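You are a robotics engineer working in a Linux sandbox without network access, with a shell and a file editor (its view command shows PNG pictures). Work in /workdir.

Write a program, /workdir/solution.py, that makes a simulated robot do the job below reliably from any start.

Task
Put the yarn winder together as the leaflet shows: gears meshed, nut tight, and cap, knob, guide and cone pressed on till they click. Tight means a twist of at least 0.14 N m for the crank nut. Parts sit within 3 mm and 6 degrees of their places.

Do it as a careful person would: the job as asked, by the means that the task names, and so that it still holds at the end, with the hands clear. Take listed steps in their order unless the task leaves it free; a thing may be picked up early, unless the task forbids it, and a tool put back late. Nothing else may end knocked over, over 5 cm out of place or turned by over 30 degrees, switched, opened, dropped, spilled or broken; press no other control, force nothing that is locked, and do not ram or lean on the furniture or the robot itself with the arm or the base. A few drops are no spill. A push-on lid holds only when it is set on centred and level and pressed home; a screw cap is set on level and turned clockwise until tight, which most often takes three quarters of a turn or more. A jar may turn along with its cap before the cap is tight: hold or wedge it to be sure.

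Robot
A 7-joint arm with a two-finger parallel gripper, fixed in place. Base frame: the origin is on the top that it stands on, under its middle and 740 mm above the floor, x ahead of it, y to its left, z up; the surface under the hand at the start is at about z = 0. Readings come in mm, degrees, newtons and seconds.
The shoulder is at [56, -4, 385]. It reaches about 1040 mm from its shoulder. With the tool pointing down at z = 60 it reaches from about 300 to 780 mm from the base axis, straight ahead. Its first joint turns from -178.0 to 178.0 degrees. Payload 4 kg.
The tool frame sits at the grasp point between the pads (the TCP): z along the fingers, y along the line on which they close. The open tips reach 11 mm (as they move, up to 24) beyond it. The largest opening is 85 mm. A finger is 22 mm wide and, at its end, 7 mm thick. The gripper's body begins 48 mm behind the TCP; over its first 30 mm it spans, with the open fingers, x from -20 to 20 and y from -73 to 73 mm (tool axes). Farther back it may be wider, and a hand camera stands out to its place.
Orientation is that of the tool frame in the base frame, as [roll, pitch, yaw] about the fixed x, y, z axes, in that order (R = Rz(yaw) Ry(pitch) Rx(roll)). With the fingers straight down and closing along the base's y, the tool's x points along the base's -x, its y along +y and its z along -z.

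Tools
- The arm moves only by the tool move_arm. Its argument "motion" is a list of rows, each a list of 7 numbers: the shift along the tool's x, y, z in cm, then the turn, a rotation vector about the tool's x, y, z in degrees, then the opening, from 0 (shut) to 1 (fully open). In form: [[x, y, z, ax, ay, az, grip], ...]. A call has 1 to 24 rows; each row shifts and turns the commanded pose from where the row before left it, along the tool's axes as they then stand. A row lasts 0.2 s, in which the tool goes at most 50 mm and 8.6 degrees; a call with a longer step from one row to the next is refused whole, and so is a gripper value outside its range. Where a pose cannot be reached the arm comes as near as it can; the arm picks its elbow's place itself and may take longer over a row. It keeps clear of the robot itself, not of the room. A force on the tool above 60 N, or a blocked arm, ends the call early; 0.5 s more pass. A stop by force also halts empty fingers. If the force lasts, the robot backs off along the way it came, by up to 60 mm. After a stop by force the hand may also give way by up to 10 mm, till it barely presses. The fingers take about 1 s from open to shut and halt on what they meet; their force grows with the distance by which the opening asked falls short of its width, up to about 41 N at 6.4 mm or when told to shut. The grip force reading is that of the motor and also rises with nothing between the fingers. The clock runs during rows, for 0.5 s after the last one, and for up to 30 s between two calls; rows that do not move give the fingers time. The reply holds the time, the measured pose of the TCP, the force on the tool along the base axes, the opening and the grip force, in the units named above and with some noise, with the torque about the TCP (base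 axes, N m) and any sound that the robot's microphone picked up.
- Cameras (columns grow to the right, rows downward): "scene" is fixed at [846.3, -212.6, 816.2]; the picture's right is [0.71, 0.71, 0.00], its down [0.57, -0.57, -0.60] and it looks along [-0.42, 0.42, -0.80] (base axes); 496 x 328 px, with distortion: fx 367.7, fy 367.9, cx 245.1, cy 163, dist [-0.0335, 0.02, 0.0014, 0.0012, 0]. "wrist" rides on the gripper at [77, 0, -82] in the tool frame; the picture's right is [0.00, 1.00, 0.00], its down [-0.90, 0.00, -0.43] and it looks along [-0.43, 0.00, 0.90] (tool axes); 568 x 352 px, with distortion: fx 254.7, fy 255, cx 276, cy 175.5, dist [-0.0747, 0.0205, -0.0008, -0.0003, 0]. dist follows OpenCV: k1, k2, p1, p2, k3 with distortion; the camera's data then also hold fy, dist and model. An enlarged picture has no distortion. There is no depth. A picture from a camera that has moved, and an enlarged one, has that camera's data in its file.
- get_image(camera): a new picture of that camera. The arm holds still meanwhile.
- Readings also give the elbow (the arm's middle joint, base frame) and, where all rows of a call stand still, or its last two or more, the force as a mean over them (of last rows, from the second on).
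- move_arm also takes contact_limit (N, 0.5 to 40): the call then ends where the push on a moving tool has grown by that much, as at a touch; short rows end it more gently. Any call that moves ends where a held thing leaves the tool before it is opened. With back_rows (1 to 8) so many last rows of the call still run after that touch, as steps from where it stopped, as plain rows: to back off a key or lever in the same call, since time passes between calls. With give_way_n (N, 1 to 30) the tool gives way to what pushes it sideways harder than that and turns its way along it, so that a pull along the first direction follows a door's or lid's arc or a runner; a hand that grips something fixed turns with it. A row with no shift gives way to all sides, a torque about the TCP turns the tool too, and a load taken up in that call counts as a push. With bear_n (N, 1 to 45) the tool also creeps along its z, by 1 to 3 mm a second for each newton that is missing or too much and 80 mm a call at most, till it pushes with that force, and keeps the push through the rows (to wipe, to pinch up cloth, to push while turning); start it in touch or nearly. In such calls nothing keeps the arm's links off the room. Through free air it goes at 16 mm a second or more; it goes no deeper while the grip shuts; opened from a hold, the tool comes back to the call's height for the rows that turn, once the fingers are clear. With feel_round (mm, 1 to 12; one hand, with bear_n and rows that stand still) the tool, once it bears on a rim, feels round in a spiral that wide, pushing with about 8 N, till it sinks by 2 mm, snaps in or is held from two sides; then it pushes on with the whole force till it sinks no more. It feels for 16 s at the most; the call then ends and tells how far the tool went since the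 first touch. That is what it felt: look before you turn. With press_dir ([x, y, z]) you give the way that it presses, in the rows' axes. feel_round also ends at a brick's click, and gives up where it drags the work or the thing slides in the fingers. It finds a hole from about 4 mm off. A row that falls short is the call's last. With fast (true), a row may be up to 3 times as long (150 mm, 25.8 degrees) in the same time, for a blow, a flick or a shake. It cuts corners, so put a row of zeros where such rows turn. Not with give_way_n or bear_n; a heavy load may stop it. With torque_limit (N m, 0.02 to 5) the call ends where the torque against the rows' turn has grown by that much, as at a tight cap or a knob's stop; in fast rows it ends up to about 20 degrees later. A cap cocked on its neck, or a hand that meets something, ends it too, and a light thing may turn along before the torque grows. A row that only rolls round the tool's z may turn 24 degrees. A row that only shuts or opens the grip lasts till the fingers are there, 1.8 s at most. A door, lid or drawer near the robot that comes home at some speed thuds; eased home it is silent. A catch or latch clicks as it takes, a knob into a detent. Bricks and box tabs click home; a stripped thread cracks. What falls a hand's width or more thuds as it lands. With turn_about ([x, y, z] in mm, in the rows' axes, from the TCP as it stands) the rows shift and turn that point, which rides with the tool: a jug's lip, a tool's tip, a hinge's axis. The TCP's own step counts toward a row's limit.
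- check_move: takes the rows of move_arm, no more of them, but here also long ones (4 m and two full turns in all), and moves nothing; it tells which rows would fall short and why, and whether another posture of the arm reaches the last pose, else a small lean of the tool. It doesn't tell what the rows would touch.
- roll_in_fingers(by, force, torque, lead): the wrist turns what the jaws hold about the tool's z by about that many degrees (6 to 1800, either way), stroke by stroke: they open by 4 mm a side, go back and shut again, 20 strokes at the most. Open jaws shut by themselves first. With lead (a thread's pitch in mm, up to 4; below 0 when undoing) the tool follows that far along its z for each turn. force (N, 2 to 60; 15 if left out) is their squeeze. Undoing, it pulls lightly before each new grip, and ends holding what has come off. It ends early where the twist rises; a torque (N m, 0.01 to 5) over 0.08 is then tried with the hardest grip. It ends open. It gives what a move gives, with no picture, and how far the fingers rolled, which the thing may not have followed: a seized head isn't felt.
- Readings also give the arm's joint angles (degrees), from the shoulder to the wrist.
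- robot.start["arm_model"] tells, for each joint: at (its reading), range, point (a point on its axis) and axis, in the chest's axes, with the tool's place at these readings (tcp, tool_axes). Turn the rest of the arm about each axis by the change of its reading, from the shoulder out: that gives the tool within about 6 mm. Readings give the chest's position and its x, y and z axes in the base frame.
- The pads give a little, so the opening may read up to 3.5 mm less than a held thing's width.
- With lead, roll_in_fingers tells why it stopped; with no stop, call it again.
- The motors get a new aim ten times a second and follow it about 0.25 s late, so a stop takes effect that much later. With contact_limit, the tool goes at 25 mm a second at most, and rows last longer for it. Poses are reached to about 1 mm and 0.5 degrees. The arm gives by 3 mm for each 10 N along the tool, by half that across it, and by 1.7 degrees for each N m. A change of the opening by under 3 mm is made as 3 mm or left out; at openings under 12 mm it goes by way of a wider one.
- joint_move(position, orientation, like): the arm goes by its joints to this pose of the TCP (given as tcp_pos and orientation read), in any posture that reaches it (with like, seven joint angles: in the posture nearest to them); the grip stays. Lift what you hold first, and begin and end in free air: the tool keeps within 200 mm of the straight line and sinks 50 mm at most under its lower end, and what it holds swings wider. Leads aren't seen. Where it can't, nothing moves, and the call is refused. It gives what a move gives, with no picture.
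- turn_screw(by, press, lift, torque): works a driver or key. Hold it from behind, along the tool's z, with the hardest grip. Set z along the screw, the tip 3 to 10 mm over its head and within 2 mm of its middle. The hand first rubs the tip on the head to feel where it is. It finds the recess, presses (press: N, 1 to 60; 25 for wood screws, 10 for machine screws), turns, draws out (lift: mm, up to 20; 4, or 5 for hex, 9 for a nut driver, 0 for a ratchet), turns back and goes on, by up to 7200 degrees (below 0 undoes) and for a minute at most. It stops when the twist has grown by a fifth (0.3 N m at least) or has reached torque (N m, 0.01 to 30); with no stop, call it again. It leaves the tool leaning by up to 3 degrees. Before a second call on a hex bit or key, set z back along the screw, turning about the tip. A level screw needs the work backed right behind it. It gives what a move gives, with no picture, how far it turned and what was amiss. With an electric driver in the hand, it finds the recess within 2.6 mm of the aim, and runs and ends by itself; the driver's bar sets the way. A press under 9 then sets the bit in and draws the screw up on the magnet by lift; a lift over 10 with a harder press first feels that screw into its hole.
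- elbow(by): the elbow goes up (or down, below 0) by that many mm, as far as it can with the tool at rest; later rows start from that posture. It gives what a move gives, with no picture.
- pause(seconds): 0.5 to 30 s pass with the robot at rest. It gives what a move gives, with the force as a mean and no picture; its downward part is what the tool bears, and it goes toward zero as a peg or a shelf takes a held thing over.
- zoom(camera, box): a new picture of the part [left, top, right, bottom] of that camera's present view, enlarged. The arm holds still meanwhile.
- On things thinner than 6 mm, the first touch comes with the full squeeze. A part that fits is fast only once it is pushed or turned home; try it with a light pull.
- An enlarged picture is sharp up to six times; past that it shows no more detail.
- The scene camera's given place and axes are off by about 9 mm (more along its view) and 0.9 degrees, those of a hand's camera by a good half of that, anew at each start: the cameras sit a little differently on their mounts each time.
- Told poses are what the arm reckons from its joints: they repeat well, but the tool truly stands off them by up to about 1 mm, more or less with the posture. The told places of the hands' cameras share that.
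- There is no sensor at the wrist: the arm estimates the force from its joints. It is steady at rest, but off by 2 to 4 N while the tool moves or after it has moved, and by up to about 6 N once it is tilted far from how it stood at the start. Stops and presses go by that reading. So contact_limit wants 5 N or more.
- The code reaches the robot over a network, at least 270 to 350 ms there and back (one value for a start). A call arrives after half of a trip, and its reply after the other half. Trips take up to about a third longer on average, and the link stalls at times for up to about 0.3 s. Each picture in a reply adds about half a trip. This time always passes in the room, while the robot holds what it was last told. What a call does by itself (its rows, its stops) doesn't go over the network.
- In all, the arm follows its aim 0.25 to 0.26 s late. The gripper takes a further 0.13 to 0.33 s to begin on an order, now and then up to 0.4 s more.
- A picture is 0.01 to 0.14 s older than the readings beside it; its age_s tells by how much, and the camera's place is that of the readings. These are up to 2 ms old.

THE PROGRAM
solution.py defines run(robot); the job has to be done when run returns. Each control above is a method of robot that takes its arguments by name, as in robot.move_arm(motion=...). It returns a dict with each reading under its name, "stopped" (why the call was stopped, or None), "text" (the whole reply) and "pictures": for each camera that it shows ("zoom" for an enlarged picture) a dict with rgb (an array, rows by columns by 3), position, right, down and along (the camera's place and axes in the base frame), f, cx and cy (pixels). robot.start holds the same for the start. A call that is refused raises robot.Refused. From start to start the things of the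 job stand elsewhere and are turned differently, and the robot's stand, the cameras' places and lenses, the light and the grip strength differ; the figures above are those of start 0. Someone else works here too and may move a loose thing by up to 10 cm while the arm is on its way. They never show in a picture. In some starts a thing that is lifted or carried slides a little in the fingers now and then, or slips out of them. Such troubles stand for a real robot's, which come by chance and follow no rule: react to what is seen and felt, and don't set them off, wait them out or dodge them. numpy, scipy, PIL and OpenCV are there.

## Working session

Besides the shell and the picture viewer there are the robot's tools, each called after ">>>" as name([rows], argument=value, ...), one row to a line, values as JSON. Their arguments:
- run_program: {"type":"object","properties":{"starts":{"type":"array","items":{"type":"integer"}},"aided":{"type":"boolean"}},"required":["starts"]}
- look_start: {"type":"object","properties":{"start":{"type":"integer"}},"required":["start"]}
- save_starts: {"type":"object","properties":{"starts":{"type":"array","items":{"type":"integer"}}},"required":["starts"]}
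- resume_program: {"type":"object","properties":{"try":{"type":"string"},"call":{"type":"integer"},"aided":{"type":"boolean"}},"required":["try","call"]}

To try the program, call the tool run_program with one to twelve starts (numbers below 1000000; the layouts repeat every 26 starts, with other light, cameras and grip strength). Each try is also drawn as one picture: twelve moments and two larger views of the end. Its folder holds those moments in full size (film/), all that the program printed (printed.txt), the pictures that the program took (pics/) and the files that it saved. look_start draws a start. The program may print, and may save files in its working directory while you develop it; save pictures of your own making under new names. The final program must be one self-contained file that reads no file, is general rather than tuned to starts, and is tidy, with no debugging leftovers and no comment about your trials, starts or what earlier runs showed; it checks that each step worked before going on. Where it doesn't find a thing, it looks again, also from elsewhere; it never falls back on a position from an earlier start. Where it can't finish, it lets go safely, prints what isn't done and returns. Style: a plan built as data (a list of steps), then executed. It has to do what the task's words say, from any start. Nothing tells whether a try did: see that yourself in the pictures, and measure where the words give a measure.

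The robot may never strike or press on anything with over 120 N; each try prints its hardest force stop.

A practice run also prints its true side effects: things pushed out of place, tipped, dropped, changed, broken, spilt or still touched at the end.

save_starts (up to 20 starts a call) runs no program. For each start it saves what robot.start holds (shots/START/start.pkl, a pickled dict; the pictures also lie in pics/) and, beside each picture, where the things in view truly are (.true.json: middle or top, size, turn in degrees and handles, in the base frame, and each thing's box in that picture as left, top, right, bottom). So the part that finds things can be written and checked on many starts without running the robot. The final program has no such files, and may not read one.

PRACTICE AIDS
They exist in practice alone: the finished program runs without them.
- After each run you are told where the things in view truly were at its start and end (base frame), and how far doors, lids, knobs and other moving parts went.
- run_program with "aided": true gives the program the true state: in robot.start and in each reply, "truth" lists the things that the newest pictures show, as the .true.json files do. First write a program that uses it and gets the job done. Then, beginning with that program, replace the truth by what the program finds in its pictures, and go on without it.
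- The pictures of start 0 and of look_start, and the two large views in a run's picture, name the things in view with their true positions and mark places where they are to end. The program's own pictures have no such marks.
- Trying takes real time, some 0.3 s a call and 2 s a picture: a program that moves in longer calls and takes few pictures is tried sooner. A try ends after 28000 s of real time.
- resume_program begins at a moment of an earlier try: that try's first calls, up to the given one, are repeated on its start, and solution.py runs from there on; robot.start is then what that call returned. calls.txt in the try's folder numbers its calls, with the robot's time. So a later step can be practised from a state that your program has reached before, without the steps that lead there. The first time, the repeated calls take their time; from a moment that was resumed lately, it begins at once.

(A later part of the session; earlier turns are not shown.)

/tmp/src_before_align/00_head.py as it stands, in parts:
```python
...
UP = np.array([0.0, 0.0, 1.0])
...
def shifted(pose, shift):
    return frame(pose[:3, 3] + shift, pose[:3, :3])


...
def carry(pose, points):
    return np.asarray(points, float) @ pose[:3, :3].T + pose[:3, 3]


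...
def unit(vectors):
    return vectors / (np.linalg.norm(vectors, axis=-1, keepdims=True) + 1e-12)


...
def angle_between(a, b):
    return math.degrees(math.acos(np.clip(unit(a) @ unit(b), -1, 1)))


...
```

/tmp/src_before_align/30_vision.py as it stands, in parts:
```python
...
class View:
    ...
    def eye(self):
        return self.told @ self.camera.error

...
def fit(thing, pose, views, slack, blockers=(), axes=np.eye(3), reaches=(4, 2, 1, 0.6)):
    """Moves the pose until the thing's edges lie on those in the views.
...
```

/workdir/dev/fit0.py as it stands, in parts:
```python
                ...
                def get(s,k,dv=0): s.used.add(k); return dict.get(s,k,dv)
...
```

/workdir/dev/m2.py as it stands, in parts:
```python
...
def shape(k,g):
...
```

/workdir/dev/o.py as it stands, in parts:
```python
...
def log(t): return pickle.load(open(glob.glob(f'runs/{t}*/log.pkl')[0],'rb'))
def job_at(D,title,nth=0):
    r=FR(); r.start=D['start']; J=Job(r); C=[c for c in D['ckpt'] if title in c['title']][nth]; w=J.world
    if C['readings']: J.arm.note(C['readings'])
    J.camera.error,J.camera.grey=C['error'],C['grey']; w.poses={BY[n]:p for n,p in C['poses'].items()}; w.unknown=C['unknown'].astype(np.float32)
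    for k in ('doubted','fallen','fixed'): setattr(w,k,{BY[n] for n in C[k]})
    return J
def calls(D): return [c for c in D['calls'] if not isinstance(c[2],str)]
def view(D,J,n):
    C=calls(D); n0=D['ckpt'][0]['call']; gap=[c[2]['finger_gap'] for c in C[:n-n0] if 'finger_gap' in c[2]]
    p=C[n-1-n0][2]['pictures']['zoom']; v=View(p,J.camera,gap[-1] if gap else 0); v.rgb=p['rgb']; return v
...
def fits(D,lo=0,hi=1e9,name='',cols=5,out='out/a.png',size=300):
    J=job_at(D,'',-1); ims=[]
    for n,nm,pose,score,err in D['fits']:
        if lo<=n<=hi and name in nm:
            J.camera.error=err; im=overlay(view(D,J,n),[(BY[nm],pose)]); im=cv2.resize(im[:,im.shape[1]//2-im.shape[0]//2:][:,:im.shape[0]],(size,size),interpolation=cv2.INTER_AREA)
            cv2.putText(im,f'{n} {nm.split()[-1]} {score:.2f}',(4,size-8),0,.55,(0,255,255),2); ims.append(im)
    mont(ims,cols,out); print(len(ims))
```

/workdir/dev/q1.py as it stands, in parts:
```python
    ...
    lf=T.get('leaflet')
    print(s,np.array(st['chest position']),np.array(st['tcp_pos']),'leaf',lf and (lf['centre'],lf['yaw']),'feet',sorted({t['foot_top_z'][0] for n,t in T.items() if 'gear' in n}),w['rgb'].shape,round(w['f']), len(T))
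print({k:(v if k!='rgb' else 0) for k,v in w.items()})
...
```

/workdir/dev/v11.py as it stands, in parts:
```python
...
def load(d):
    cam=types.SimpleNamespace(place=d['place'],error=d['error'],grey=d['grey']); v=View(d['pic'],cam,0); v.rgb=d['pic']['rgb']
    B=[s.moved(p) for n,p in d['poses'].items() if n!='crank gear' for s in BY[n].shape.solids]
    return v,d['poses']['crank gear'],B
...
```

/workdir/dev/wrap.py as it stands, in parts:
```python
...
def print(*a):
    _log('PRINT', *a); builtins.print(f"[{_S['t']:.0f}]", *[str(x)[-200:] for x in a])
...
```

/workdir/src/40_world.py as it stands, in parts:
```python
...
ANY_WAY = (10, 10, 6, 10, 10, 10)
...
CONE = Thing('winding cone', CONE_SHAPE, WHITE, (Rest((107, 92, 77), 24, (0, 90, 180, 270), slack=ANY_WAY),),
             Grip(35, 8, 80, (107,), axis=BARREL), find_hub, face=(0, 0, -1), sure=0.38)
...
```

```bash
cd /workdir && L=runs/038_start192/log.txt; awk '/===== press on the cap/,/===== press on the knob/' $L | cut -c1-190 | head -42; echo ......; awk '/===== press on the cone/,/END/' $L | grep -v "joint 0" | cut -c1-200
```

```text
[ 488.5 #170] ===== press on the cap cpu 35
[ 488.5 #170] inspect axle cap
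[ 488.5 #170] look for axle cap [402.6 410.3   7.5] 230.0
[ 491.1 #171]     joint 0  [419.3 401.2 146.5] tilt 15 F [ 0.7 -1.2 -1.6] g 35.3 [ 40  50   1  81 -18  56 -59] 
[ 493.0 #172]     move_ 2  [419.5 400.9 146.6] tilt 15 F [ 0.7 -1.2 -1.6] g 0.0  
[ 493.0 #173] recognise axle cap [402.6 410.3   7.5] s=0.74 sup=21 at [402.3 411.2   7.4] tilt 0.2 err [ 0.3 -0.8 -0.6] ttilt 0
[ 493.0 #174] TAKE axle cap cost 20 width 18 tilts 0 0 to [425.7 294.3  43.2] hold [ 0.   0.  26.5]
[ 496.6 #175]     joint 0  [403.  410.7  81.4] tilt 0 F [ 0.3  0.1 -1.9] g 0.0 [ 51  53   1  88   0  39 -50] 
[ 498.3 #176]     move_ 2  [402.2 411.4  81.4] tilt 0 F [ 0.3  0.3 -3. ] g 26.7  
[ 498.3 #177] measure axle cap s=0.68 sup=19 at [402.1 411.    7.3] tilt 0.4 err [ 0.1 -1.  -0.7] ttilt 0 moved [-0.12, -0.22, -0.09] [0.1 0.2 0. ]
[ 500.1 #178]     move_ 2  [401.9 410.8  66.1] tilt 0 F [ 1.5 -1.2 -1.7] g 26.7  
[ 502.6 #179]     move_ 8 {'contact_limit': 9} [402.4 411.   26.2] tilt 0 F [ 1.3  0.1 -2.2] g 26.7  
[ 504.2 #180]     move_ 1  [402.4 410.7  25.8] tilt 0 F [ 1.2  0.1 -2.2] g 0.0  
[ 505.9 #181]     move_ 1  [402.4 410.7  25.8] tilt 0 F [ 1.2  0.1 -2.2] g 26.7  
[ 508.1 #182]     move_ 6  [402.3 411.   81.3] tilt 0 F [ 2.7 -0.7 -2.1] g 26.7  
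[ 508.1 #182] PRINT press on the cap: the fingers did not close on the axle cap
[ 508.1 #182] inspect axle cap
[ 508.1 #182] look for axle cap [402.1 411.    7.3] 230.0
[ 511.1 #183]     joint 0  [406.9 431.8 146.1] tilt 15 F [ 0.4  0.6 -2.9] g 26.7 [ 52  59  -1  61   3  75 -13] 
[ 512.9 #184]     move_ 2  [406.9 431.7 146. ] tilt 15 F [ 0.4  0.6 -2.8] g 0.0  
[ 512.9 #185] recognise axle cap [402.1 411.    7.3] s=0.01 sup=-9 at [407.7 415.8   7.3] tilt 0.4 err [-53.3 -11.2  -0.7] ttilt 0
[ 512.9 #187] recognise axle cap [461.9 425.6   7.5] s=0.64 sup=18 at [461.3 426.4   7.5] tilt 0.0 err [ 0.3 -0.6 -0.5] ttilt 0
[ 512.9 #187] look for axle cap [461.3 426.4   7.5] 230.0
[ 521.1 #188]     joint 0  [443.7 436.  147.2] tilt 15 F [ 1.5 -0.7 -2.7] g 0.0 [55 52 -2 78 21 51 80] 
[ 522.3 #189]     move_ 2  [443.9 436.  147. ] tilt 15 F [ 1.5 -0.6 -2.6] g 0.0  
[ 522.3 #190] recognise axle cap [461.3 426.4   7.5] s=0.62 sup=17 at [461.6 426.8   7.4] tilt 0.0 err [ 0.6 -0.2 -0.6] ttilt 0
[ 522.3 #191] TAKE axle cap cost 21 width 18 tilts 0 0 to [425.7 294.3  43.2] hold [ 0.   0.  26.5]
[ 526.6 #192]     joint 0  [461.9 426.9  81.5] tilt 0 F [ 0.5 -0.5 -1.2] g 0.0 [ 48  58   2  75  -2  47 105] 
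[ 528.4 #193]     move_ 2  [461.7 426.9  81.4] tilt 0 F [ 0.6 -0.6 -1.1] g 26.7  
[ 528.4 #194] measure axle cap s=0.69 sup=20 at [461.1 426.2   7.3] tilt 0.5 err [ 0.1 -0.8 -0.7] ttilt 0 moved [-0.48, -0.6, -0.08] [-0.2 -0.4 -0. ]
[ 530.2 #195]     move_ 2  [461.2 426.6  66. ] tilt 0 F [ 0.6  0.4 -2.4] g 26.7  
[ 532.6 #196]     move_ 8 {'contact_limit': 9} [460.6 426.2  26.2] tilt 0 F [ 1.2  0.3 -2.3] g 26.7  
[ 534.3 #197]     move_ 1  [460.6 426.3  26.6] tilt 1 F [ 1.3 -0.1 -2.5] g 17.5  
[ 535.7 #198]     move_ 3  [461.  426.6  50.3] tilt 1 F [ 1.1  0.5 -3.4] g 17.5  
[ 537.0 #199]     move_ 2  [460.7 426.5  55. ] tilt 1 F [ 0.9  0.7 -3.4] g 17.5  
[ 539.2 #200]     joint 0  [424.9 295.7 114.3] tilt 0 F [ 1.6  0.3 -2.6] g 17.5 [ 38  45  -2 102   2  34 109] 
[ 540.5 #201]     move_ 2  [425.6 294.2  93.8] tilt 0 F [ 1.   0.8 -2.4] g 17.5  
[ 541.8 #202]     move_ 2  [425.3 294.4  86.4] tilt 0 F [ 1.   0.  -2.6] g 17.5  
[ 544.2 #203]     move_ 8 {'contact_limit': 8} [425.9 294.5  71. ] tilt 0 F [ 0.9 -0.4  2. ] g 17.5  
[ 544.2 #203] threaded 1.0 off [0.6 0.3]
[ 546.1 #204]     move_ 5  [425.8 294.2  70.1] tilt 0 F [-1.1 -2.2  9.6] g 17.5  ['heard: snap']
[ 546.1 #204] let go at [426.1 294.2  43.3] in base [ 0.4 -0.1 43.3]
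......
[ 732.1 #281] ===== press on the cone cpu 57
[ 732.1 #281] inspect winding cone
[ 732.1 #281] look for winding cone [607.  197.3  43.7] 230.0
[ 744.0 #285]     move_ 2  [587.6 196.9 182.7] tilt 15 F [ 1.  -1.8 -2.5] g 0.0  
[ 744.0 #286] recognise winding cone [607.  197.3  43.7] s=0.54 sup=94 at [608.1 197.9  43. ] tilt 88.7 err [-0.9 -1.1  5. ] ttilt 88
[ 744.0 #287] TAKE winding cone cost 51 width 35 tilts 20 71 to [380.3 294.3  58. ] hold [-1.2 -7.5 55.8]
[ 760.1 #290]     move_ 2  [624.  186.3 103.3] tilt 20 F [ 0.8 -0.4 -3.1] g 43.9  
[ 760.1 #291] measure winding cone s=0.42 sup=52 at [609.8 197.4  42.5] tilt 88.6 err [ 0.8 -1.6  4.5] ttilt 88 moved [1.69, -0.53, -0.48] [ 0.2 -0.  -0.1]
[ 762.0 #292]     move_ 2  [621.  187.2  87.9] tilt 20 F [ 0.7 -1.2 -1.8] g 43.9  
[ 764.4 #293]     move_ 8 {'contact_limit': 9} [608.6 192.3  50.4] tilt 20 F [ 1.4  0.  -1.3] g 43.9  
[ 766.1 #294]     move_ 1  [609.  192.3  51.1] tilt 20 F [ 1.4 -0.1 -0.8] g 37.0  
[ 767.6 #295]     move_ 3  [608.9 192.5  75.7] tilt 20 F [ 0.9  0.  -2. ] g 37.0  
[ 781.7 #299]     move_ 2  [388.6 295.1 143.1] tilt 71 F [ 4.4 -1.1 -1.9] g 37.0  
[ 783.0 #300]     move_ 2  [388.2 294.7 134.9] tilt 71 F [ 3.7 -0.3 -1.7] g 37.0  
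[ 785.1 #301]     move_ 9 {'contact_limit': 8} [388.3 294.9 127.6] tilt 71 F [ 2.1 -0.8 -1.5] g 37.0  ['stopped in row 6: the force on the tool changed by as much as was asked; the commanded pose now 
[ 793.8 #302]     move_ 3 {'bear_n': 10, 'feel_round': 4} [388.8 294.6 119. ] tilt 73 F [ 3.5 -0.2 -1. ] g 37.0  ['the tool went since the first touch: [0.3, -0.4, -8.7]', 'stopped in row 3: it sank a
[ 793.8 #302] threaded 5.5 off [-2.  -0.6]
[ 795.5 #303]     move_ 4  [388.8 295.  118.9] tilt 73 F [ 4.  -1.7  3.2] g 37.0  
[ 797.1 #304]     move_ 4  [388.5 294.9 118.7] tilt 73 F [ 4.6 -1.7  5. ] g 37.0  
[ 798.8 #305]     move_ 4  [388.7 295.  118.5] tilt 73 F [ 4.2 -2.5  8.7] g 37.0  
[ 800.4 #306]     move_ 4  [388.7 295.1 118.1] tilt 73 F [ 4.1 -3.  12.3] g 37.0  
[ 802.0 #307]     move_ 4  [388.8 295.  117.8] tilt 74 F [ 3.5 -2.4 14. ] g 37.0  
[ 803.6 #308]     move_ 4  [389.  295.  117.5] tilt 74 F [ 3.2 -2.9 18. ] g 37.0  
[ 805.2 #309]     move_ 4  [388.7 294.7 117.1] tilt 74 F [ 3.9 -2.3 21.5] g 37.0  
[ 806.9 #310]     move_ 4  [388.6 294.5 116.6] tilt 74 F [ 3.8 -2.5 23.3] g 37.0  
[ 808.5 #311]     move_ 4  [388.7 294.6 116.2] tilt 74 F [ 3.6 -3.2 27.6] g 37.0  
[ 810.2 #312]     move_ 4  [388.9 294.5 115.7] tilt 75 F [ 3.3 -3.6 29.6] g 37.0  
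[ 811.8 #313]     move_ 4  [388.8 294.3 115.3] tilt 75 F [ 4.3 -3.1 31.3] g 37.0  
[ 813.4 #314]     move_ 4  [388.7 294.4 114.8] tilt 75 F [ 4.1 -3.5 35. ] g 37.0  
[ 815.1 #315]     move_ 4  [387.9 292.8 124.4] tilt 73 F [ 5.9  0.4 -6.2] g 37.0  
[ 815.1 #315] PRINT press on the cone: the winding cone does not click
[ 817.5 #316]     move_ 4  [387.5 292.7 204.5] tilt 73 F [ 3.3 -1.7 -1.7] g 37.0  
[ 826.1 #320]     move_ 2  [619.4 126.7  71.6] tilt 17 F [ 0.1  0.1 -2.3] g 37.0  
[ 827.3 #321]     move_ 2  [619.4 126.7  63.8] tilt 17 F [ 0.6 -0.5 -1.7] g 37.0  
[ 829.7 #322]     move_ 10 {'contact_limit': 6} [619.8 126.7  52.2] tilt 17 F [ 1.3  0.3 -0.5] g 37.0  ['stopped in row 7: the force on the tool changed by as much as was asked; the commanded pose now
[ 829.7 #322] let go at [660.8  88.4  45.2] in base [ 234.9 -206.1   45.2]
[ 831.1 #323]     move_ 3  [619.8 126.7  52.2] tilt 17 F [ 1.2  0.3 -0.9] g 37.0  
[ 832.7 #324]     move_ 1  [619.8 126.6  52.1] tilt 17 F [ 1.3  0.2 -1.2] g 43.9  
[ 834.9 #325]     move_ 7  [608.3 138.3 105.5] tilt 17 F [ 1.9  0.9 -1.4] g 43.9  
[ 834.9 #325] inspect winding cone
[ 834.9 #325] look for winding cone [616.4 124.   43.2] 230.0
[ 836.6 #326]     move_ 2  [608.7 138.7 120.8] tilt 17 F [ 0.8 -0.6 -1. ] g 43.9  
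[ 845.9 #328]     move_ 2  [633.3 114.2 182.8] tilt 15 F [ 0.2  0.3 -1.5] g 0.0  
[ 845.9 #329] recognise winding cone [616.4 124.   43.2] s=0.64 sup=124 at [620.2 125.4  38.9] tilt 87.7 err [0.2 0.4 0.9] ttilt 88
[ 845.9 #330] TAKE winding cone cost 31 width 35 tilts 35 53 to [380.3 294.3  58. ] hold [ 1.9 -4.8 50.8]
[ 859.9 #334]     move_ 2  [603.5 146.3  89.1] tilt 35 F [ 1.2  0.3 -3.1] g 43.6  
[ 859.9 #335] measure winding cone s=0.51 sup=77 at [619.6 126.3  39.1] tilt 87.4 err [-0.4  1.3  1.1] ttilt 88 moved [-0.59, 0.88, 0.25] [ 0.4  0.1 -0. ]
[ 861.7 #336]     move_ 2  [609.4 140.7  76.5] tilt 35 F [ 1.9  0.3 -2.3] g 43.6  
[ 864.4 #337]     move_ 9 {'contact_limit': 9} [625.8 124.6  43.6] tilt 35 F [ 0.1  0.7 -1.2] g 43.6  
[ 866.6 #338]     move_ 1  [625.9 125.   44.1] tilt 35 F [-0.1  0.9 -0.5] g 37.3  
[ 868.0 #339]     move_ 3  [624.9 124.8  67.8] tilt 35 F [ 2.1  1.3 -2.1] g 37.3  
[ 879.5 #343]     move_ 2  [383.9 297.9 137.5] tilt 53 F [ 1.7 -1.8 -1.6] g 37.3  
[ 880.9 #344]     move_ 2  [383.4 297.6 130.1] tilt 53 F [ 2.7 -1.2 -3.6] g 37.3  
[ 883.5 #345]     move_ 9 {'contact_limit': 8} [384.1 297.8 109.5] tilt 53 F [ 2.8 -2.5  2.1] g 37.3  
[ 883.5 #345] threaded 0.6 off [ 0.3 -0.2]
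[ 885.1 #346]     move_ 4  [384.  297.9 109.4] tilt 53 F [ 4.  -3.4  6.7] g 37.3  
[ 886.8 #347]     move_ 4  [384.1 297.9 109.3] tilt 54 F [ 3.7 -3.8 10.7] g 37.3  
[ 888.5 #348]     move_ 4  [384.  297.9 109.2] tilt 54 F [ 4.4 -3.5 14.8] g 37.3  
[ 890.1 #349]     move_ 4  [384.1 297.6 108.2] tilt 54 F [ 5.  -4.7 16.6] g 37.3  ['heard: snap']
[ 890.1 #349] let go at [380.4 293.9  57.3] in base [-45.2  -0.4  57.3]
[ 892.1 #350]     move_ 6  [384.2 297.4 108.2] tilt 54 F [ 3.5 -2.3  8.7] g 37.3  
[ 894.4 #351]     move_ 1  [384.1 297.3 108.2] tilt 54 F [ 2.5 -1.1 -2.2] g 44.6  
[ 896.5 #352]     move_ 7  [424.3 279.6 136. ] tilt 54 F [ 2.3 -1.1 -1.7] g 44.6  
[ 896.5 #352] look for base [415.2 294.3  28. ] 380
[ 898.1 #353]     move_ 2  [423.9 279.5 146.6] tilt 53 F [ 2.  -1.2 -2. ] g 44.6  
[ 907.5 #356]     move_ 2  [414.8 389.3 297.3] tilt 15 F [ 1.   0.  -2.8] g 0.0  
[ 907.5 #356] END cpu 69
```

```bash
cd /workdir && for f in runs/03[01357]_*/log.txt runs/038*/log.txt; do awk -v f=$(basename $(dirname $f)) '/===== press on the cone/{on=1} on&&/measure winding cone/{match($0,/s=[0-9.]+/);s=substr($0,RSTART,RLENGTH); match($0,/tilt [0-9.]+ err \[[^]]*\] ttilt [0-9]+/);m=substr($0,RSTART,RLENGTH)} on&&/TAKE winding/{match($0,/tilts [0-9]+ [0-9]+/);t=substr($0,RSTART,RLENGTH)} on&&/feel_round/{fr="FEEL"} on&&/threaded/{match($0,/threaded.*/); print f,s,m,t,fr,substr($0,RSTART); fr=""}' $f; done | cut -c1-150; python3 - <<'E'
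import sys; sys.path.insert(0,'dev')
from o import *
D=log('038_start192'); fits(D,280,340,'cone',4,size=350)
E
```

```text
030_start101 s=0.53 tilt 84.7 err [-0.5  0.7  0.9] ttilt 85 tilts 21 68  threaded 2.1 off [0.1 0.2]
030_start104 s=0.51 tilt 84.1 err [-2.3  0.1  1.6] ttilt 85 tilts 17 68  threaded 2.9 off [-0.1 -1. ]
030_start107 s=0.54 tilt 109.8 err [-1.5 -1.4  1.4] ttilt 110 tilts 50 60  threaded 3.2 off [ 0.7 -0.1]
030_start112 s=0.58 tilt 101.3 err [-1.1  1.   1.3] ttilt 102 tilts 44 60  threaded 2.6 off [ 0.7 -0.4]
030_start125 s=0.57 tilt 110.4 err [ 0.1 -1.3  0.9] ttilt 110 tilts 53 62  threaded 1.7 off [-0.3 -0.3]
030_start129 s=0.55 tilt 95.2 err [-0.3  1.7  1. ] ttilt 94 tilts 44 54  threaded 2.5 off [ 0.4 -0.1]
030_start136 s=0.45 tilt 88.3 err [0.3 0.5 3.8] ttilt 88 tilts 43 45 FEEL threaded 1.6 off [ 0.5 -2.3]
030_start85 s=0.57 tilt 100.7 err [-0.3  0.1  0.7] ttilt 102 tilts 35 68 FEEL threaded 7.1 off [ 0.6 -4. ]
030_start88 s=0.58 tilt 88.5 err [1.1 0.1 0.7] ttilt 88 tilts 18 71  threaded 1.6 off [ 0.5 -0.1]
030_start91 s=0.54 tilt 109.6 err [0.6 2.2 1.2] ttilt 110 tilts 44 70  threaded 1.8 off [-0.2 -0.5]
030_start92 s=0.55 tilt 117.1 err [-0.1  1.2  0.9] ttilt 118 tilts 44 75  threaded 5.8 off [0.  1.1]
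030_start99 s=0.54 tilt 111.4 err [ 1.2 -1.8  1. ] ttilt 110 tilts 53 62 FEEL threaded 2.0 off [-1.9  1.1]
031_start137 s=0.53 tilt 95.1 err [-0.1 -0.4  0.3] ttilt 94 tilts 53 46  threaded 2.4 off [-0.3  0. ]
031_start138 s=0.57 tilt 101.3 err [-0.3 -0.3  1.8] ttilt 102 tilts 44 60  threaded 2.4 off [-0.4  0.6]
031_start141 s=0.53 tilt 84.5 err [ 0.3 -1.6  1.9] ttilt 85 tilts 35 51  threaded 2.4 off [0.4 0.4]
031_start142 s=0.61 tilt 86.3 err [0.9 0.7 0.7] ttilt 85 tilts 20 68  threaded 2.0 off [0.5 0.1]
031_start151 s=0.54 tilt 112.4 err [-0.2 -2.   0.2] ttilt 110 tilts 53 62  threaded 2.1 off [0.3 0.3]
031_start152 s=0.59 tilt 101.2 err [0.  0.1 0.9] ttilt 102 tilts 39 62  threaded 1.1 off [0.  0.1]
031_start153 s=0.55 tilt 84.8 err [0.4 0.7 1.1] ttilt 85 tilts 21 68  threaded 1.9 off [-0.4 -0.2]
031_start154 s=0.52 tilt 117.5 err [ 1.8 -0.1  1.4] ttilt 118 tilts 44 75 FEEL threaded 2.3 off [ 1.  -0.3]
031_start159 s=0.53 tilt 109.4 err [-2.1 -1.3  1.3] ttilt 110 tilts 50 60  threaded 3.2 off [-0.  -0.4]
031_start160 s=0.57 tilt 85.7 err [1.9 2.  0.6] ttilt 85 tilts 18 68  threaded 3.8 off [1.2 0.1]
031_start163 s=0.59 tilt 95.9 err [ 0.5 -0.4  0.3] ttilt 94 tilts 53 46  threaded 2.0 off [0.3 0.4]
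033_start164 s=0.53 tilt 100.2 err [-0.2  1.3  1.8] ttilt 102 tilts 44 60  threaded 2.1 off [-0.  -0.1]
033_start165 s=0.58 tilt 87.6 err [0.3 1.4 0.9] ttilt 88 tilts 44 45  threaded 3.1 off [0.4 0. ]
033_start166 s=0.58 tilt 88.7 err [1.3 0.7 0.3] ttilt 88 tilts 18 71  threaded 2.4 off [ 0.9 -0.1]
033_start168 s=0.60 tilt 85.3 err [0.  1.8 0.5] ttilt 85 tilts 21 68  threaded 2.4 off [ 0.8 -0.3]
033_start169 s=0.56 tilt 109.5 err [0.3 1.4 0.9] ttilt 110 tilts 44 70  threaded 1.8 off [-0.5 -0.7]
033_start170 s=0.56 tilt 116.0 err [-0.5 -1.6  0.9] ttilt 118 tilts 38 79  threaded 1.6 off [-0.3  1.1]
033_start172 s=0.53 tilt 99.6 err [ 0.5 -1.3  1.5] ttilt 102 tilts 23 79  threaded 1.7 off [0.7 1. ]
033_start173 s=0.59 tilt 84.4 err [-0.7 -1.2  0.5] ttilt 85 tilts 35 51  threaded 2.4 off [-0.4 -0.1]
033_start175 s=0.60 tilt 101.1 err [0.2 0.8 0.6] ttilt 102 tilts 48 54  threaded 1.4 off [-0.2  0.1]
033_start176 s=0.58 tilt 93.4 err [-1.1  1.5  1. ] ttilt 94 tilts 45 49  threaded 3.7 off [0.2 0.9]
033_start178 s=0.56 tilt 101.4 err [-0.7  0.3  1.7] ttilt 102 tilts 40 62 FEEL threaded 1.9 off [-1.7 -0.2]
035_start188 s=0.51 tilt 101.5 err [-0.4  1.1  1.6] ttilt 102 tilts 54 71  threaded 2.1 off [ 0.1 -0.7]
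035_start189 s=0.55 tilt 100.5 err [-0.5  1.4  0.8] ttilt 102 tilts 35 68  threaded 1.4 off [ 0.2 -0.6]
035_start190 s=0.53 tilt 100.8 err [-1.   1.3  1.5] ttilt 102 tilts 35 68  threaded 2.0 off [0.6 0.4]
035_start191 s=0.55 tilt 89.7 err [-0.6  1.3  1. ] ttilt 88 tilts 45 45 FEEL threaded 1.9 off [ 0.7 -1. ]
035_start206 s=0.57 tilt 118.8 err [0.6 0.4 0. ] ttilt 118 tilts 44 75 FEEL threaded 4.5 off [-0.9 -2.3]
037_start207 s=0.54 tilt 87.6 err [1.  1.4 1.2] ttilt 88 tilts 53 36  threaded 1.2 off [-1.  -0.2]
037_start208 s=0.65 tilt 85.9 err [1.3 0.1 2.7] ttilt 85 tilts 38 50 FEEL threaded 0.5 off [ 1.8 -1.7]
037_start209 s=0.47 tilt 110.7 err [ 0.6 -0.3 -0.4] ttilt 110 tilts 48 62  threaded 1.1 off [-0.2 -0.4]
037_start213 s=0.53 tilt 85.0 err [ 1.3 -2.3  1.1] ttilt 85 tilts 35 51  threaded 2.4 off [ 0.1 -0.1]
037_start214 s=0.52 tilt 102.0 err [-1.8  0.   0.8] ttilt 102 tilts 53 71  threaded 0.6 off [1.2 0.5]
037_start215 s=0.56 tilt 99.7 err [-0.7  1.5  2.5] ttilt 102 tilts 35 68  threaded 2.3 off [-0.   0.3]
037_start216 s=0.52 tilt 101.6 err [0.1 2.  1.6] ttilt 102 tilts 44 60  threaded 2.2 off [ 0.8 -0.2]
037_start221 s=0.57 tilt 109.6 err [-0.3  1.5  1.1] ttilt 110 tilts 44 70  threaded 2.4 off [ 0.3 -0.7]
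037_start222 s=0.56 tilt 115.9 err [ 0.7 -0.8  0.9] ttilt 118 tilts 38 79  threaded 1.6 off [-0.5  0.6]
037_start229 s=0.53 tilt 111.6 err [ 0.5 -1.6  1.4] ttilt 110 tilts 53 62 FEEL threaded 2.3 off [-0.8  2.7]
038_start192 s=0.42 tilt 88.6 err [ 0.8 -1.6  4.5] ttilt 88 tilts 20 71 FEEL threaded 5.5 off [-2.  -0.6]
038_start192 s=0.51 tilt 87.4 err [-0.4  1.3  1.1] ttilt 88 tilts 35 53  threaded 0.6 off [ 0.3 -0.2]
4
```

View /workdir/out/a.png

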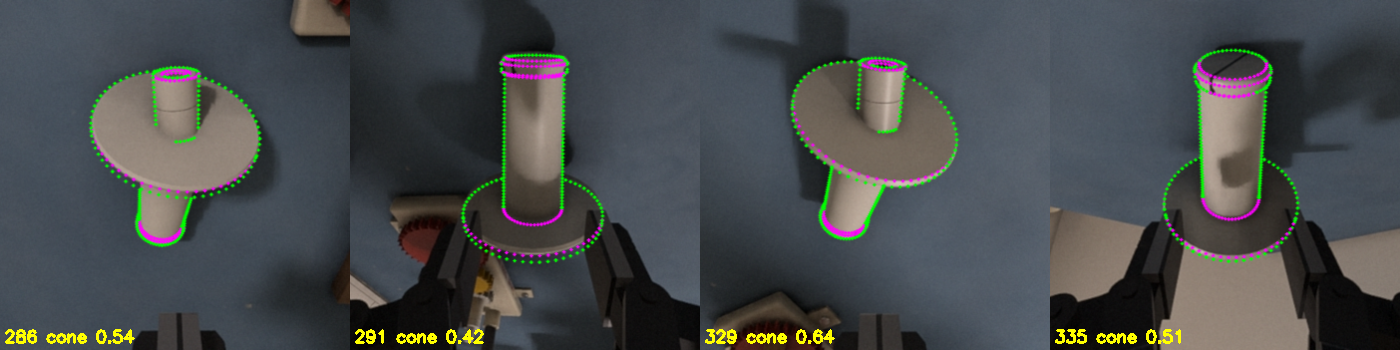

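```bash
cd /workdir && cat > dev/c5.py <<'E'
import sys; sys.path.insert(0,'dev')
from o import *
def one(f):
    D=pickle.load(open(f,'rb')); C=calls(D); J=job_at(D,'',-1); out=[]
    rec=[int(l.split('#')[1].split(']')[0]) for l in open(f.replace('.pkl','.txt')) if 'recognise winding' in l]
    mea=[int(l.split('#')[1].split(']')[0]) for l in open(f.replace('.pkl','.txt')) if 'measure winding' in l]
    F=[x for x in D['fits'] if x[1]=='winding cone']
    for a,b in zip(F,F[1:]):
        if b[0] not in mea: continue
        n,nm,pose,score,err=a; J.camera.error=err; v=view(D,J,n)
        tr=[t for c in C[:b[0]] for t in c[2].get('truth') or [] if t['name']==nm][-1]
        low=lambda p: carry(p,CONE.shape.cloud)[:,2].min()-tr['foot_top_z'][0]
        ray=unit(carry(pose,CONE.shape.middle)-v.eye[:3,3])
        S=[fit(CONE,shifted(pose,ray*d),[v],ANY_WAY,reaches=(2,1,.6,.6)) for d in (-8,-4,0,4,8,12)]; best=max(S,key=lambda s:s.support)
        out.append(f"{f.split('/')[1]} foot {tr['foot_top_z'][0]:.0f} was {low(pose):5.1f} now {low(best.pose):5.1f} tilt {angle_between(pose[:3,2],UP)-tr['tilt']:4.1f} {angle_between(best.pose[:3,2],UP)-tr['tilt']:4.1f} "+' '.join(f'{low(s.pose):.1f}/{s.support:.0f}' for s in S))
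    return out
from multiprocessing import Pool
with Pool(2) as P:
    for o in P.imap(one,sorted(glob.glob('runs/03[013578]_*/log.pkl'))):
        for l in o: print(l)
E
export OMP_NUM_THREADS=1; timeout 570 python3 dev/c5.py
```

```text
030_start101 foot -16 was  16.4 now  16.5 tilt  0.5  0.5 17.7/94 16.5/114 16.4/113 16.4/113 16.3/113 16.3/113
030_start104 foot -16 was  16.8 now  16.9 tilt -0.1 -0.2 21.0/87 16.9/101 16.8/101 16.7/101 16.6/100 16.6/100
030_start104 foot -16 was  16.5 now  14.5 tilt  0.4 -0.3 16.4/66 14.8/83 14.7/84 14.6/84 14.5/84 14.1/80
030_start107 foot -32 was  32.7 now  32.7 tilt -0.4 -0.4 32.7/133 32.7/134 32.7/133 32.7/133 32.6/133 32.6/123
030_start112 foot -14 was  15.2 now  15.3 tilt  1.7  1.1 15.5/121 15.3/122 15.3/124 15.1/124 15.0/124 14.8/94
030_start112 foot -31 was  31.7 now  31.7 tilt -0.7 -0.7 34.1/98 31.8/134 31.7/134 31.7/134 31.7/134 27.7/74
030_start125 foot -21 was  21.7 now  21.8 tilt -1.6  2.3 21.9/107 21.8/123 21.8/122 21.8/123 21.7/123 21.7/122
030_start125 foot -32 was  33.1 now  33.0 tilt -0.1  0.2 33.2/135 33.1/134 33.1/135 33.0/135 33.0/134 33.0/134
030_start129 foot -23 was  24.5 now  24.4 tilt -0.2  0.1 24.5/125 24.5/123 24.4/124 24.4/125 24.4/124 24.4/126
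030_start129 foot -28 was  28.9 now  29.0 tilt  0.9 -0.1 29.1/124 29.0/125 29.0/125 29.0/124 28.9/124 28.9/125
030_start136 foot -31 was  33.2 now  33.6 tilt -2.6 -2.8 33.6/69 33.6/69 33.6/68 33.6/68 33.6/68 33.6/66
030_start136 foot -23 was  26.2 now  24.4 tilt -1.2 -0.3 26.3/107 26.2/107 24.5/122 24.5/122 24.5/122 24.4/123
030_start85 foot -31 was  31.5 now  31.4 tilt -0.9 -0.9 34.2/102 31.5/114 31.5/114 31.5/114 31.4/114 31.4/115
030_start85 foot -31 was  30.9 now  30.8 tilt -1.4 -1.4 30.9/143 30.9/143 30.9/143 30.8/143 30.8/143 27.3/86
030_start88 foot -23 was  23.8 now  23.7 tilt  0.6  0.6 24.0/111 23.8/125 23.7/125 23.7/125 23.7/126 23.7/125
030_start91 foot -21 was  21.8 now  21.8 tilt -0.2 -0.2 21.9/116 21.9/116 21.9/116 21.8/117 21.8/117 21.6/111
030_start91 foot -32 was  32.0 now  32.0 tilt -1.1 -1.0 32.1/133 32.1/133 32.0/133 32.0/133 32.0/132 31.9/132
030_start92 foot -47 was  47.6 now  47.7 tilt -0.8 -0.8 47.8/111 47.8/112 47.8/112 47.7/113 47.6/112 47.5/112
030_start92 foot -50 was  50.6 now  50.7 tilt -1.2  0.7 50.7/120 50.7/120 50.7/120 50.7/120 50.6/120 50.6/119
030_start99 foot -21 was  22.5 now  22.5 tilt -0.9  0.3 22.6/101 22.5/117 22.5/116 22.5/117 22.4/116 22.4/116
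030_start99 foot -32 was  33.6 now  33.5 tilt  1.4  1.7 33.7/134 33.6/133 33.7/133 33.7/134 33.6/134 33.5/135
031_start137 foot -31 was  32.2 now  31.7 tilt -1.5 -0.9 34.5/96 31.7/109 31.7/108 31.7/109 31.7/108 31.7/108
031_start137 foot -28 was  28.9 now  28.6 tilt  0.9  0.5 28.7/114 28.7/114 28.6/114 28.6/115 28.6/115 25.0/64
031_start138 foot -14 was  14.8 now  14.8 tilt -0.4 -0.5 15.0/115 14.9/117 14.8/118 14.7/117 14.6/117 12.9/76
031_start138 foot -31 was  31.9 now  32.0 tilt -0.9 -0.9 32.0/136 31.9/136 31.9/136 31.9/136 31.9/136 28.1/78
031_start141 foot -16 was  17.7 now  16.3 tilt  0.3 -0.1 19.8/87 16.5/110 16.4/109 16.3/110 16.3/109 16.2/109
031_start142 foot -16 was  16.6 now  16.5 tilt  0.4  0.4 17.4/97 16.5/111 16.4/111 16.4/111 16.4/111 16.4/110
031_start151 foot -21 was  21.9 now  22.1 tilt  0.5  2.7 22.2/122 22.2/122 22.2/122 22.1/122 22.1/122 22.1/122
031_start151 foot -32 was  33.1 now  33.0 tilt  2.7  2.8 33.3/140 33.3/139 33.1/143 33.0/144 33.0/142 33.0/144
031_start152 foot -31 was  33.6 now  31.3 tilt  0.1 -0.4 33.0/89 31.9/103 31.5/108 31.3/110 31.2/110 30.4/83
031_start152 foot -31 was  31.6 now  31.6 tilt -0.5 -0.4 31.7/137 31.6/138 31.6/137 31.6/138 31.6/137 31.6/127
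031_start153 foot -16 was  16.6 now  16.6 tilt  0.4  0.4 19.3/89 16.6/117 16.6/117 16.6/118 16.5/117 14.5/79
031_start154 foot -40 was  41.7 now  41.6 tilt  2.1  2.2 41.6/102 41.5/102 41.5/102 41.4/102 41.4/102 41.3/102
031_start154 foot -50 was  51.3 now  51.3 tilt -0.4  1.3 51.4/125 51.3/125 51.3/126 51.3/126 51.3/126 51.2/126
031_start159 foot -32 was  32.7 now  32.7 tilt -0.7 -0.7 32.7/123 32.7/124 32.7/123 32.6/124 32.5/124 32.5/119
031_start160 foot -16 was  17.2 now  16.9 tilt  0.3  0.2 16.9/118 16.9/118 16.9/119 16.9/119 16.9/119 16.8/118
031_start160 foot -16 was  16.3 now  16.1 tilt -0.0 -0.0 17.3/130 16.4/138 16.3/139 16.1/139 16.0/138 15.8/138
031_start163 foot -31 was  31.6 now  31.6 tilt -0.7 -0.7 34.4/96 31.6/112 31.6/113 31.5/111 31.6/113 31.5/113
031_start163 foot -28 was  28.8 now  28.8 tilt  1.2  0.7 28.9/111 28.9/111 28.8/112 28.8/111 28.8/110 24.7/58
033_start164 foot -14 was  15.3 now  15.4 tilt -0.3 -0.4 15.4/103 15.4/102 15.3/102 15.2/102 15.2/102 12.3/55
033_start164 foot -31 was  31.8 now  31.8 tilt -1.8 -1.0 32.0/119 31.9/119 31.9/119 31.8/120 31.8/119 27.0/56
033_start165 foot -23 was  24.3 now  24.2 tilt  1.0  0.7 24.3/145 24.3/145 24.3/145 24.2/145 24.2/145 24.2/145
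033_start165 foot -23 was  23.7 now  23.7 tilt -0.5 -0.2 23.7/139 23.7/139 23.7/138 23.6/139 23.6/139 23.6/139
033_start166 foot -23 was  23.7 now  23.6 tilt  0.7  0.3 26.0/99 23.7/128 23.7/128 23.6/128 23.6/128 23.6/129
033_start168 foot -16 was  16.6 now  17.0 tilt  0.3  0.2 17.0/110 17.0/111 17.0/111 16.9/111 16.9/110 16.9/110
033_start169 foot -21 was  22.0 now  22.0 tilt -0.1 -0.1 22.0/126 22.0/126 21.9/126 21.9/126 21.9/125 18.0/74
033_start169 foot -32 was  32.5 now  32.5 tilt -0.7 -0.7 32.5/142 32.5/142 32.5/142 32.5/142 32.5/141 28.0/81
033_start170 foot -47 was  47.9 now  48.1 tilt -0.6 -0.5 48.2/121 48.1/122 48.1/122 48.0/121 48.0/122 48.0/122
033_start170 foot -50 was  51.1 now  51.0 tilt -1.0 -0.1 51.0/162 51.0/162 51.0/162 50.9/161 50.9/162 50.9/162
033_start170 foot -50 was  51.0 now  50.9 tilt -1.4 -0.9 51.0/161 51.0/161 51.0/161 51.0/161 50.9/161 47.5/114
033_start172 foot -28 was  28.3 now  28.3 tilt  0.2  1.8 28.3/111 28.3/110 28.3/113 28.3/113 28.3/113 28.3/112
033_start172 foot -31 was  31.3 now  31.6 tilt -1.9 -1.2 31.6/115 31.5/115 31.4/114 31.3/113 31.3/114 31.3/114
033_start173 foot -16 was  16.4 now  16.5 tilt  0.1  0.2 18.8/106 18.7/109 16.5/115 16.4/114 16.4/114 14.1/84
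033_start174 foot -31 was  31.0 now  31.1 tilt -1.7  1.4 32.3/87 32.3/88 31.1/95 31.2/96 31.1/96 31.1/96
033_start175 foot -31 was  31.5 now  31.4 tilt -0.5 -0.4 31.6/148 31.5/149 31.5/149 31.4/149 31.4/148 31.4/149
033_start176 foot -25 was  26.5 now  26.4 tilt  1.2  1.2 26.5/94 26.5/94 26.4/94 26.4/94 26.4/94 23.7/45
033_start176 foot -28 was  29.1 now  29.0 tilt -0.5 -0.3 29.1/130 29.1/130 29.1/129 29.1/130 29.0/130 29.0/132
033_start178 foot -31 was  32.0 now  31.7 tilt  0.3 -0.7 34.5/92 31.7/99 31.7/95 31.7/94 31.7/94 31.7/78
033_start178 foot -31 was  32.3 now  32.2 tilt -0.4 -0.4 32.3/130 32.3/131 32.3/130 32.2/131 32.2/131 32.2/128
035_start188 foot -31 was  32.5 now  33.3 tilt  0.7 -1.5 33.3/72 33.3/72 33.3/72 33.2/70 32.4/65 32.3/48
035_start189 foot -31 was  31.9 now  31.9 tilt -0.8 -0.8 34.3/102 31.9/115 31.9/115 31.9/114 31.9/115 31.8/111
035_start189 foot -31 was  31.2 now  31.2 tilt -1.1 -1.2 31.2/142 31.2/142 31.2/142 31.2/141 31.1/141 28.1/83
035_start190 foot -14 was  14.7 now  14.6 tilt -0.5  1.3 14.8/114 14.8/114 14.7/114 14.6/114 14.6/114 14.6/115
035_start190 foot -31 was  31.7 now  31.7 tilt -0.9 -0.9 31.8/128 31.7/129 31.7/129 31.7/129 31.6/128 27.9/63
035_start191 foot -23 was  24.5 now  24.4 tilt -1.1 -0.9 24.6/133 24.5/133 24.5/133 24.4/134 24.5/133 24.3/132
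035_start191 foot -23 was  24.3 now  23.9 tilt  1.3  0.3 25.5/102 24.0/115 23.9/116 23.8/115 23.7/115 23.7/115
035_start206 foot -40 was  40.7 now  40.9 tilt  1.5  1.2 40.9/127 40.9/127 40.9/128 40.8/128 40.8/127 40.8/127
035_start206 foot -50 was  50.8 now  50.8 tilt  0.7  0.9 50.8/148 50.8/149 50.8/148 50.8/148 50.7/148 50.7/148
037_start207 foot -23 was  24.0 now  24.2 tilt -0.0  0.3 26.0/126 24.3/147 24.2/147 24.2/147 24.2/147 24.1/146
037_start208 foot -16 was  18.2 now  17.8 tilt  1.5  1.0 21.3/72 17.8/94 17.8/94 17.7/93 17.7/94 17.5/92
037_start208 foot -16 was  18.3 now  17.4 tilt  0.4  0.3 20.9/102 20.7/101 17.5/112 17.5/112 17.5/113 17.4/113
037_start209 foot -23 was  24.8 now  23.8 tilt -0.8  0.4 24.9/95 24.8/95 24.8/95 23.9/106 23.9/106 23.8/106
037_start209 foot -23 was  24.2 now  23.7 tilt -0.6  0.4 23.9/131 23.8/133 23.8/133 23.7/133 23.7/133 23.7/134
037_start209 foot -32 was  29.0 now  32.5 tilt -1.8  0.7 32.3/88 28.9/95 28.9/96 30.6/109 28.0/112 32.5/164
037_start213 foot -16 was  17.0 now  16.8 tilt  0.8  0.7 16.8/119 16.8/121 16.8/121 16.7/120 16.7/121 16.7/118
037_start214 foot -31 was  31.5 now  32.0 tilt  0.7 -1.1 33.3/61 32.1/76 32.1/77 32.0/78 31.4/72 31.3/50
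037_start215 foot -31 was  34.8 now  32.4 tilt -1.2 -0.8 35.3/99 35.2/98 32.4/108 32.4/109 32.4/109 32.3/109
037_start215 foot -31 was  33.4 now  32.9 tilt -0.8 -1.9 32.9/149 32.9/148 32.9/147 32.7/148 32.7/147 32.7/148
037_start215 foot -31 was  32.5 now  31.8 tilt -1.9 -0.8 32.0/147 31.9/154 31.9/154 31.8/154 31.8/155 31.8/154
037_start216 foot -14 was  15.0 now  15.1 tilt  1.0  0.4 15.1/103 15.1/104 15.0/104 14.9/103 14.9/103 14.8/104
037_start216 foot -31 was  31.9 now  31.8 tilt -0.5 -0.5 32.0/118 31.9/119 31.9/118 31.9/118 31.9/117 31.8/119
037_start221 foot -21 was  22.1 now  22.1 tilt -0.2 -0.2 22.2/123 22.2/123 22.2/123 22.1/123 22.0/119 21.9/110
037_start221 foot -32 was  32.6 now  32.6 tilt -0.7 -0.6 32.7/140 32.7/140 32.6/140 32.6/140 32.6/140 28.2/81
037_start222 foot -47 was  48.0 now  48.2 tilt -0.6  0.0 48.5/119 48.5/119 48.5/119 48.4/119 48.4/119 48.2/121
037_start222 foot -50 was  51.1 now  51.0 tilt  0.0  0.3 51.2/155 51.2/155 51.1/155 51.1/155 51.0/155 51.0/155
037_start222 foot -50 was  51.1 now  51.2 tilt -1.4 -0.9 51.3/155 51.2/156 51.2/155 51.2/155 51.2/156 51.0/148
037_start229 foot -21 was  22.8 now  22.8 tilt  0.3  2.9 22.9/115 22.8/116 22.8/116 22.8/116 22.8/116 22.8/116
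037_start229 foot -32 was  33.7 now  33.8 tilt  1.3  1.0 33.9/146 33.8/148 33.8/146 33.7/146 33.7/146 33.7/146
038_start192 foot -23 was  25.6 now  25.0 tilt  0.7  0.9 25.0/106 25.0/108 24.9/106 24.9/107 24.8/106 24.8/99
038_start192 foot -23 was  23.3 now  23.3 tilt -0.3 -0.2 25.8/97 23.3/124 23.3/123 23.3/125 23.2/123 23.2/123
```

```bash
cd /workdir && ls runs | tail -5 && wc -l src/*.py && cat dev/build.sh && cat dev/c5.py
```

```text
037_start216
037_start221
037_start222
037_start229
038_start192
  105 src/00_head.py
  263 src/10_shapes.py
  145 src/20_arm.py
  268 src/30_vision.py
  408 src/40_world.py
  299 src/50_plan.py
  177 src/60_hand.py
  369 src/70_job.py
 2034 total
#!/bin/sh
# build.sh [final|drop [parts]]
cd /workdir; cat src/*.py > solution.py
[ "$1" = final ] || cat dev/wrap.py >> solution.py
[ "$1" = drop ] && cat dev/drop.py >> solution.py && [ -n "$2" ] && echo "_WHICH = '$2'" >> solution.py
python3 -m py_compile solution.py && python3 -c "import solution" && wc -l solution.py
import sys; sys.path.insert(0,'dev')
from o import *
def one(f):
    D=pickle.load(open(f,'rb')); C=calls(D); J=job_at(D,'',-1); out=[]
    rec=[int(l.split('#')[1].split(']')[0]) for l in open(f.replace('.pkl','.txt')) if 'recognise winding' in l]
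    mea=[int(l.split('#')[1].split(']')[0]) for l in open(f.replace('.pkl','.txt')) if 'measure winding' in l]
    F=[x for x in D['fits'] if x[1]=='winding cone']
    for a,b in zip(F,F[1:]):
        if b[0] not in mea: continue
        n,nm,pose,score,err=a; J.camera.error=err; v=view(D,J,n)
        tr=[t for c in C[:b[0]] for t in c[2].get('truth') or [] if t['name']==nm][-1]
        low=lambda p: carry(p,CONE.shape.cloud)[:,2].min()-tr['foot_top_z'][0]
        ray=unit(carry(pose,CONE.shape.middle)-v.eye[:3,3])
        S=[fit(CONE,shifted(pose,ray*d),[v],ANY_WAY,reaches=(2,1,.6,.6)) for d in (-8,-4,0,4,8,12)]; best=max(S,key=lambda s:s.support)
        out.append(f"{f.split('/')[1]} foot {tr['foot_top_z'][0]:.0f} was {low(pose):5.1f} now {low(best.pose):5.1f} tilt {angle_between(pose[:3,2],UP)-tr['tilt']:4.1f} {angle_between(best.pose[:3,2],UP)-tr['tilt']:4.1f} "+' '.join(f'{low(s.pose):.1f}/{s.support:.0f}' for s in S))
    return out
from multiprocessing import Pool
with Pool(2) as P:
    for o in P.imap(one,sorted(glob.glob('runs/03[013578]_*/log.pkl'))):
        for l in o: print(l)
```

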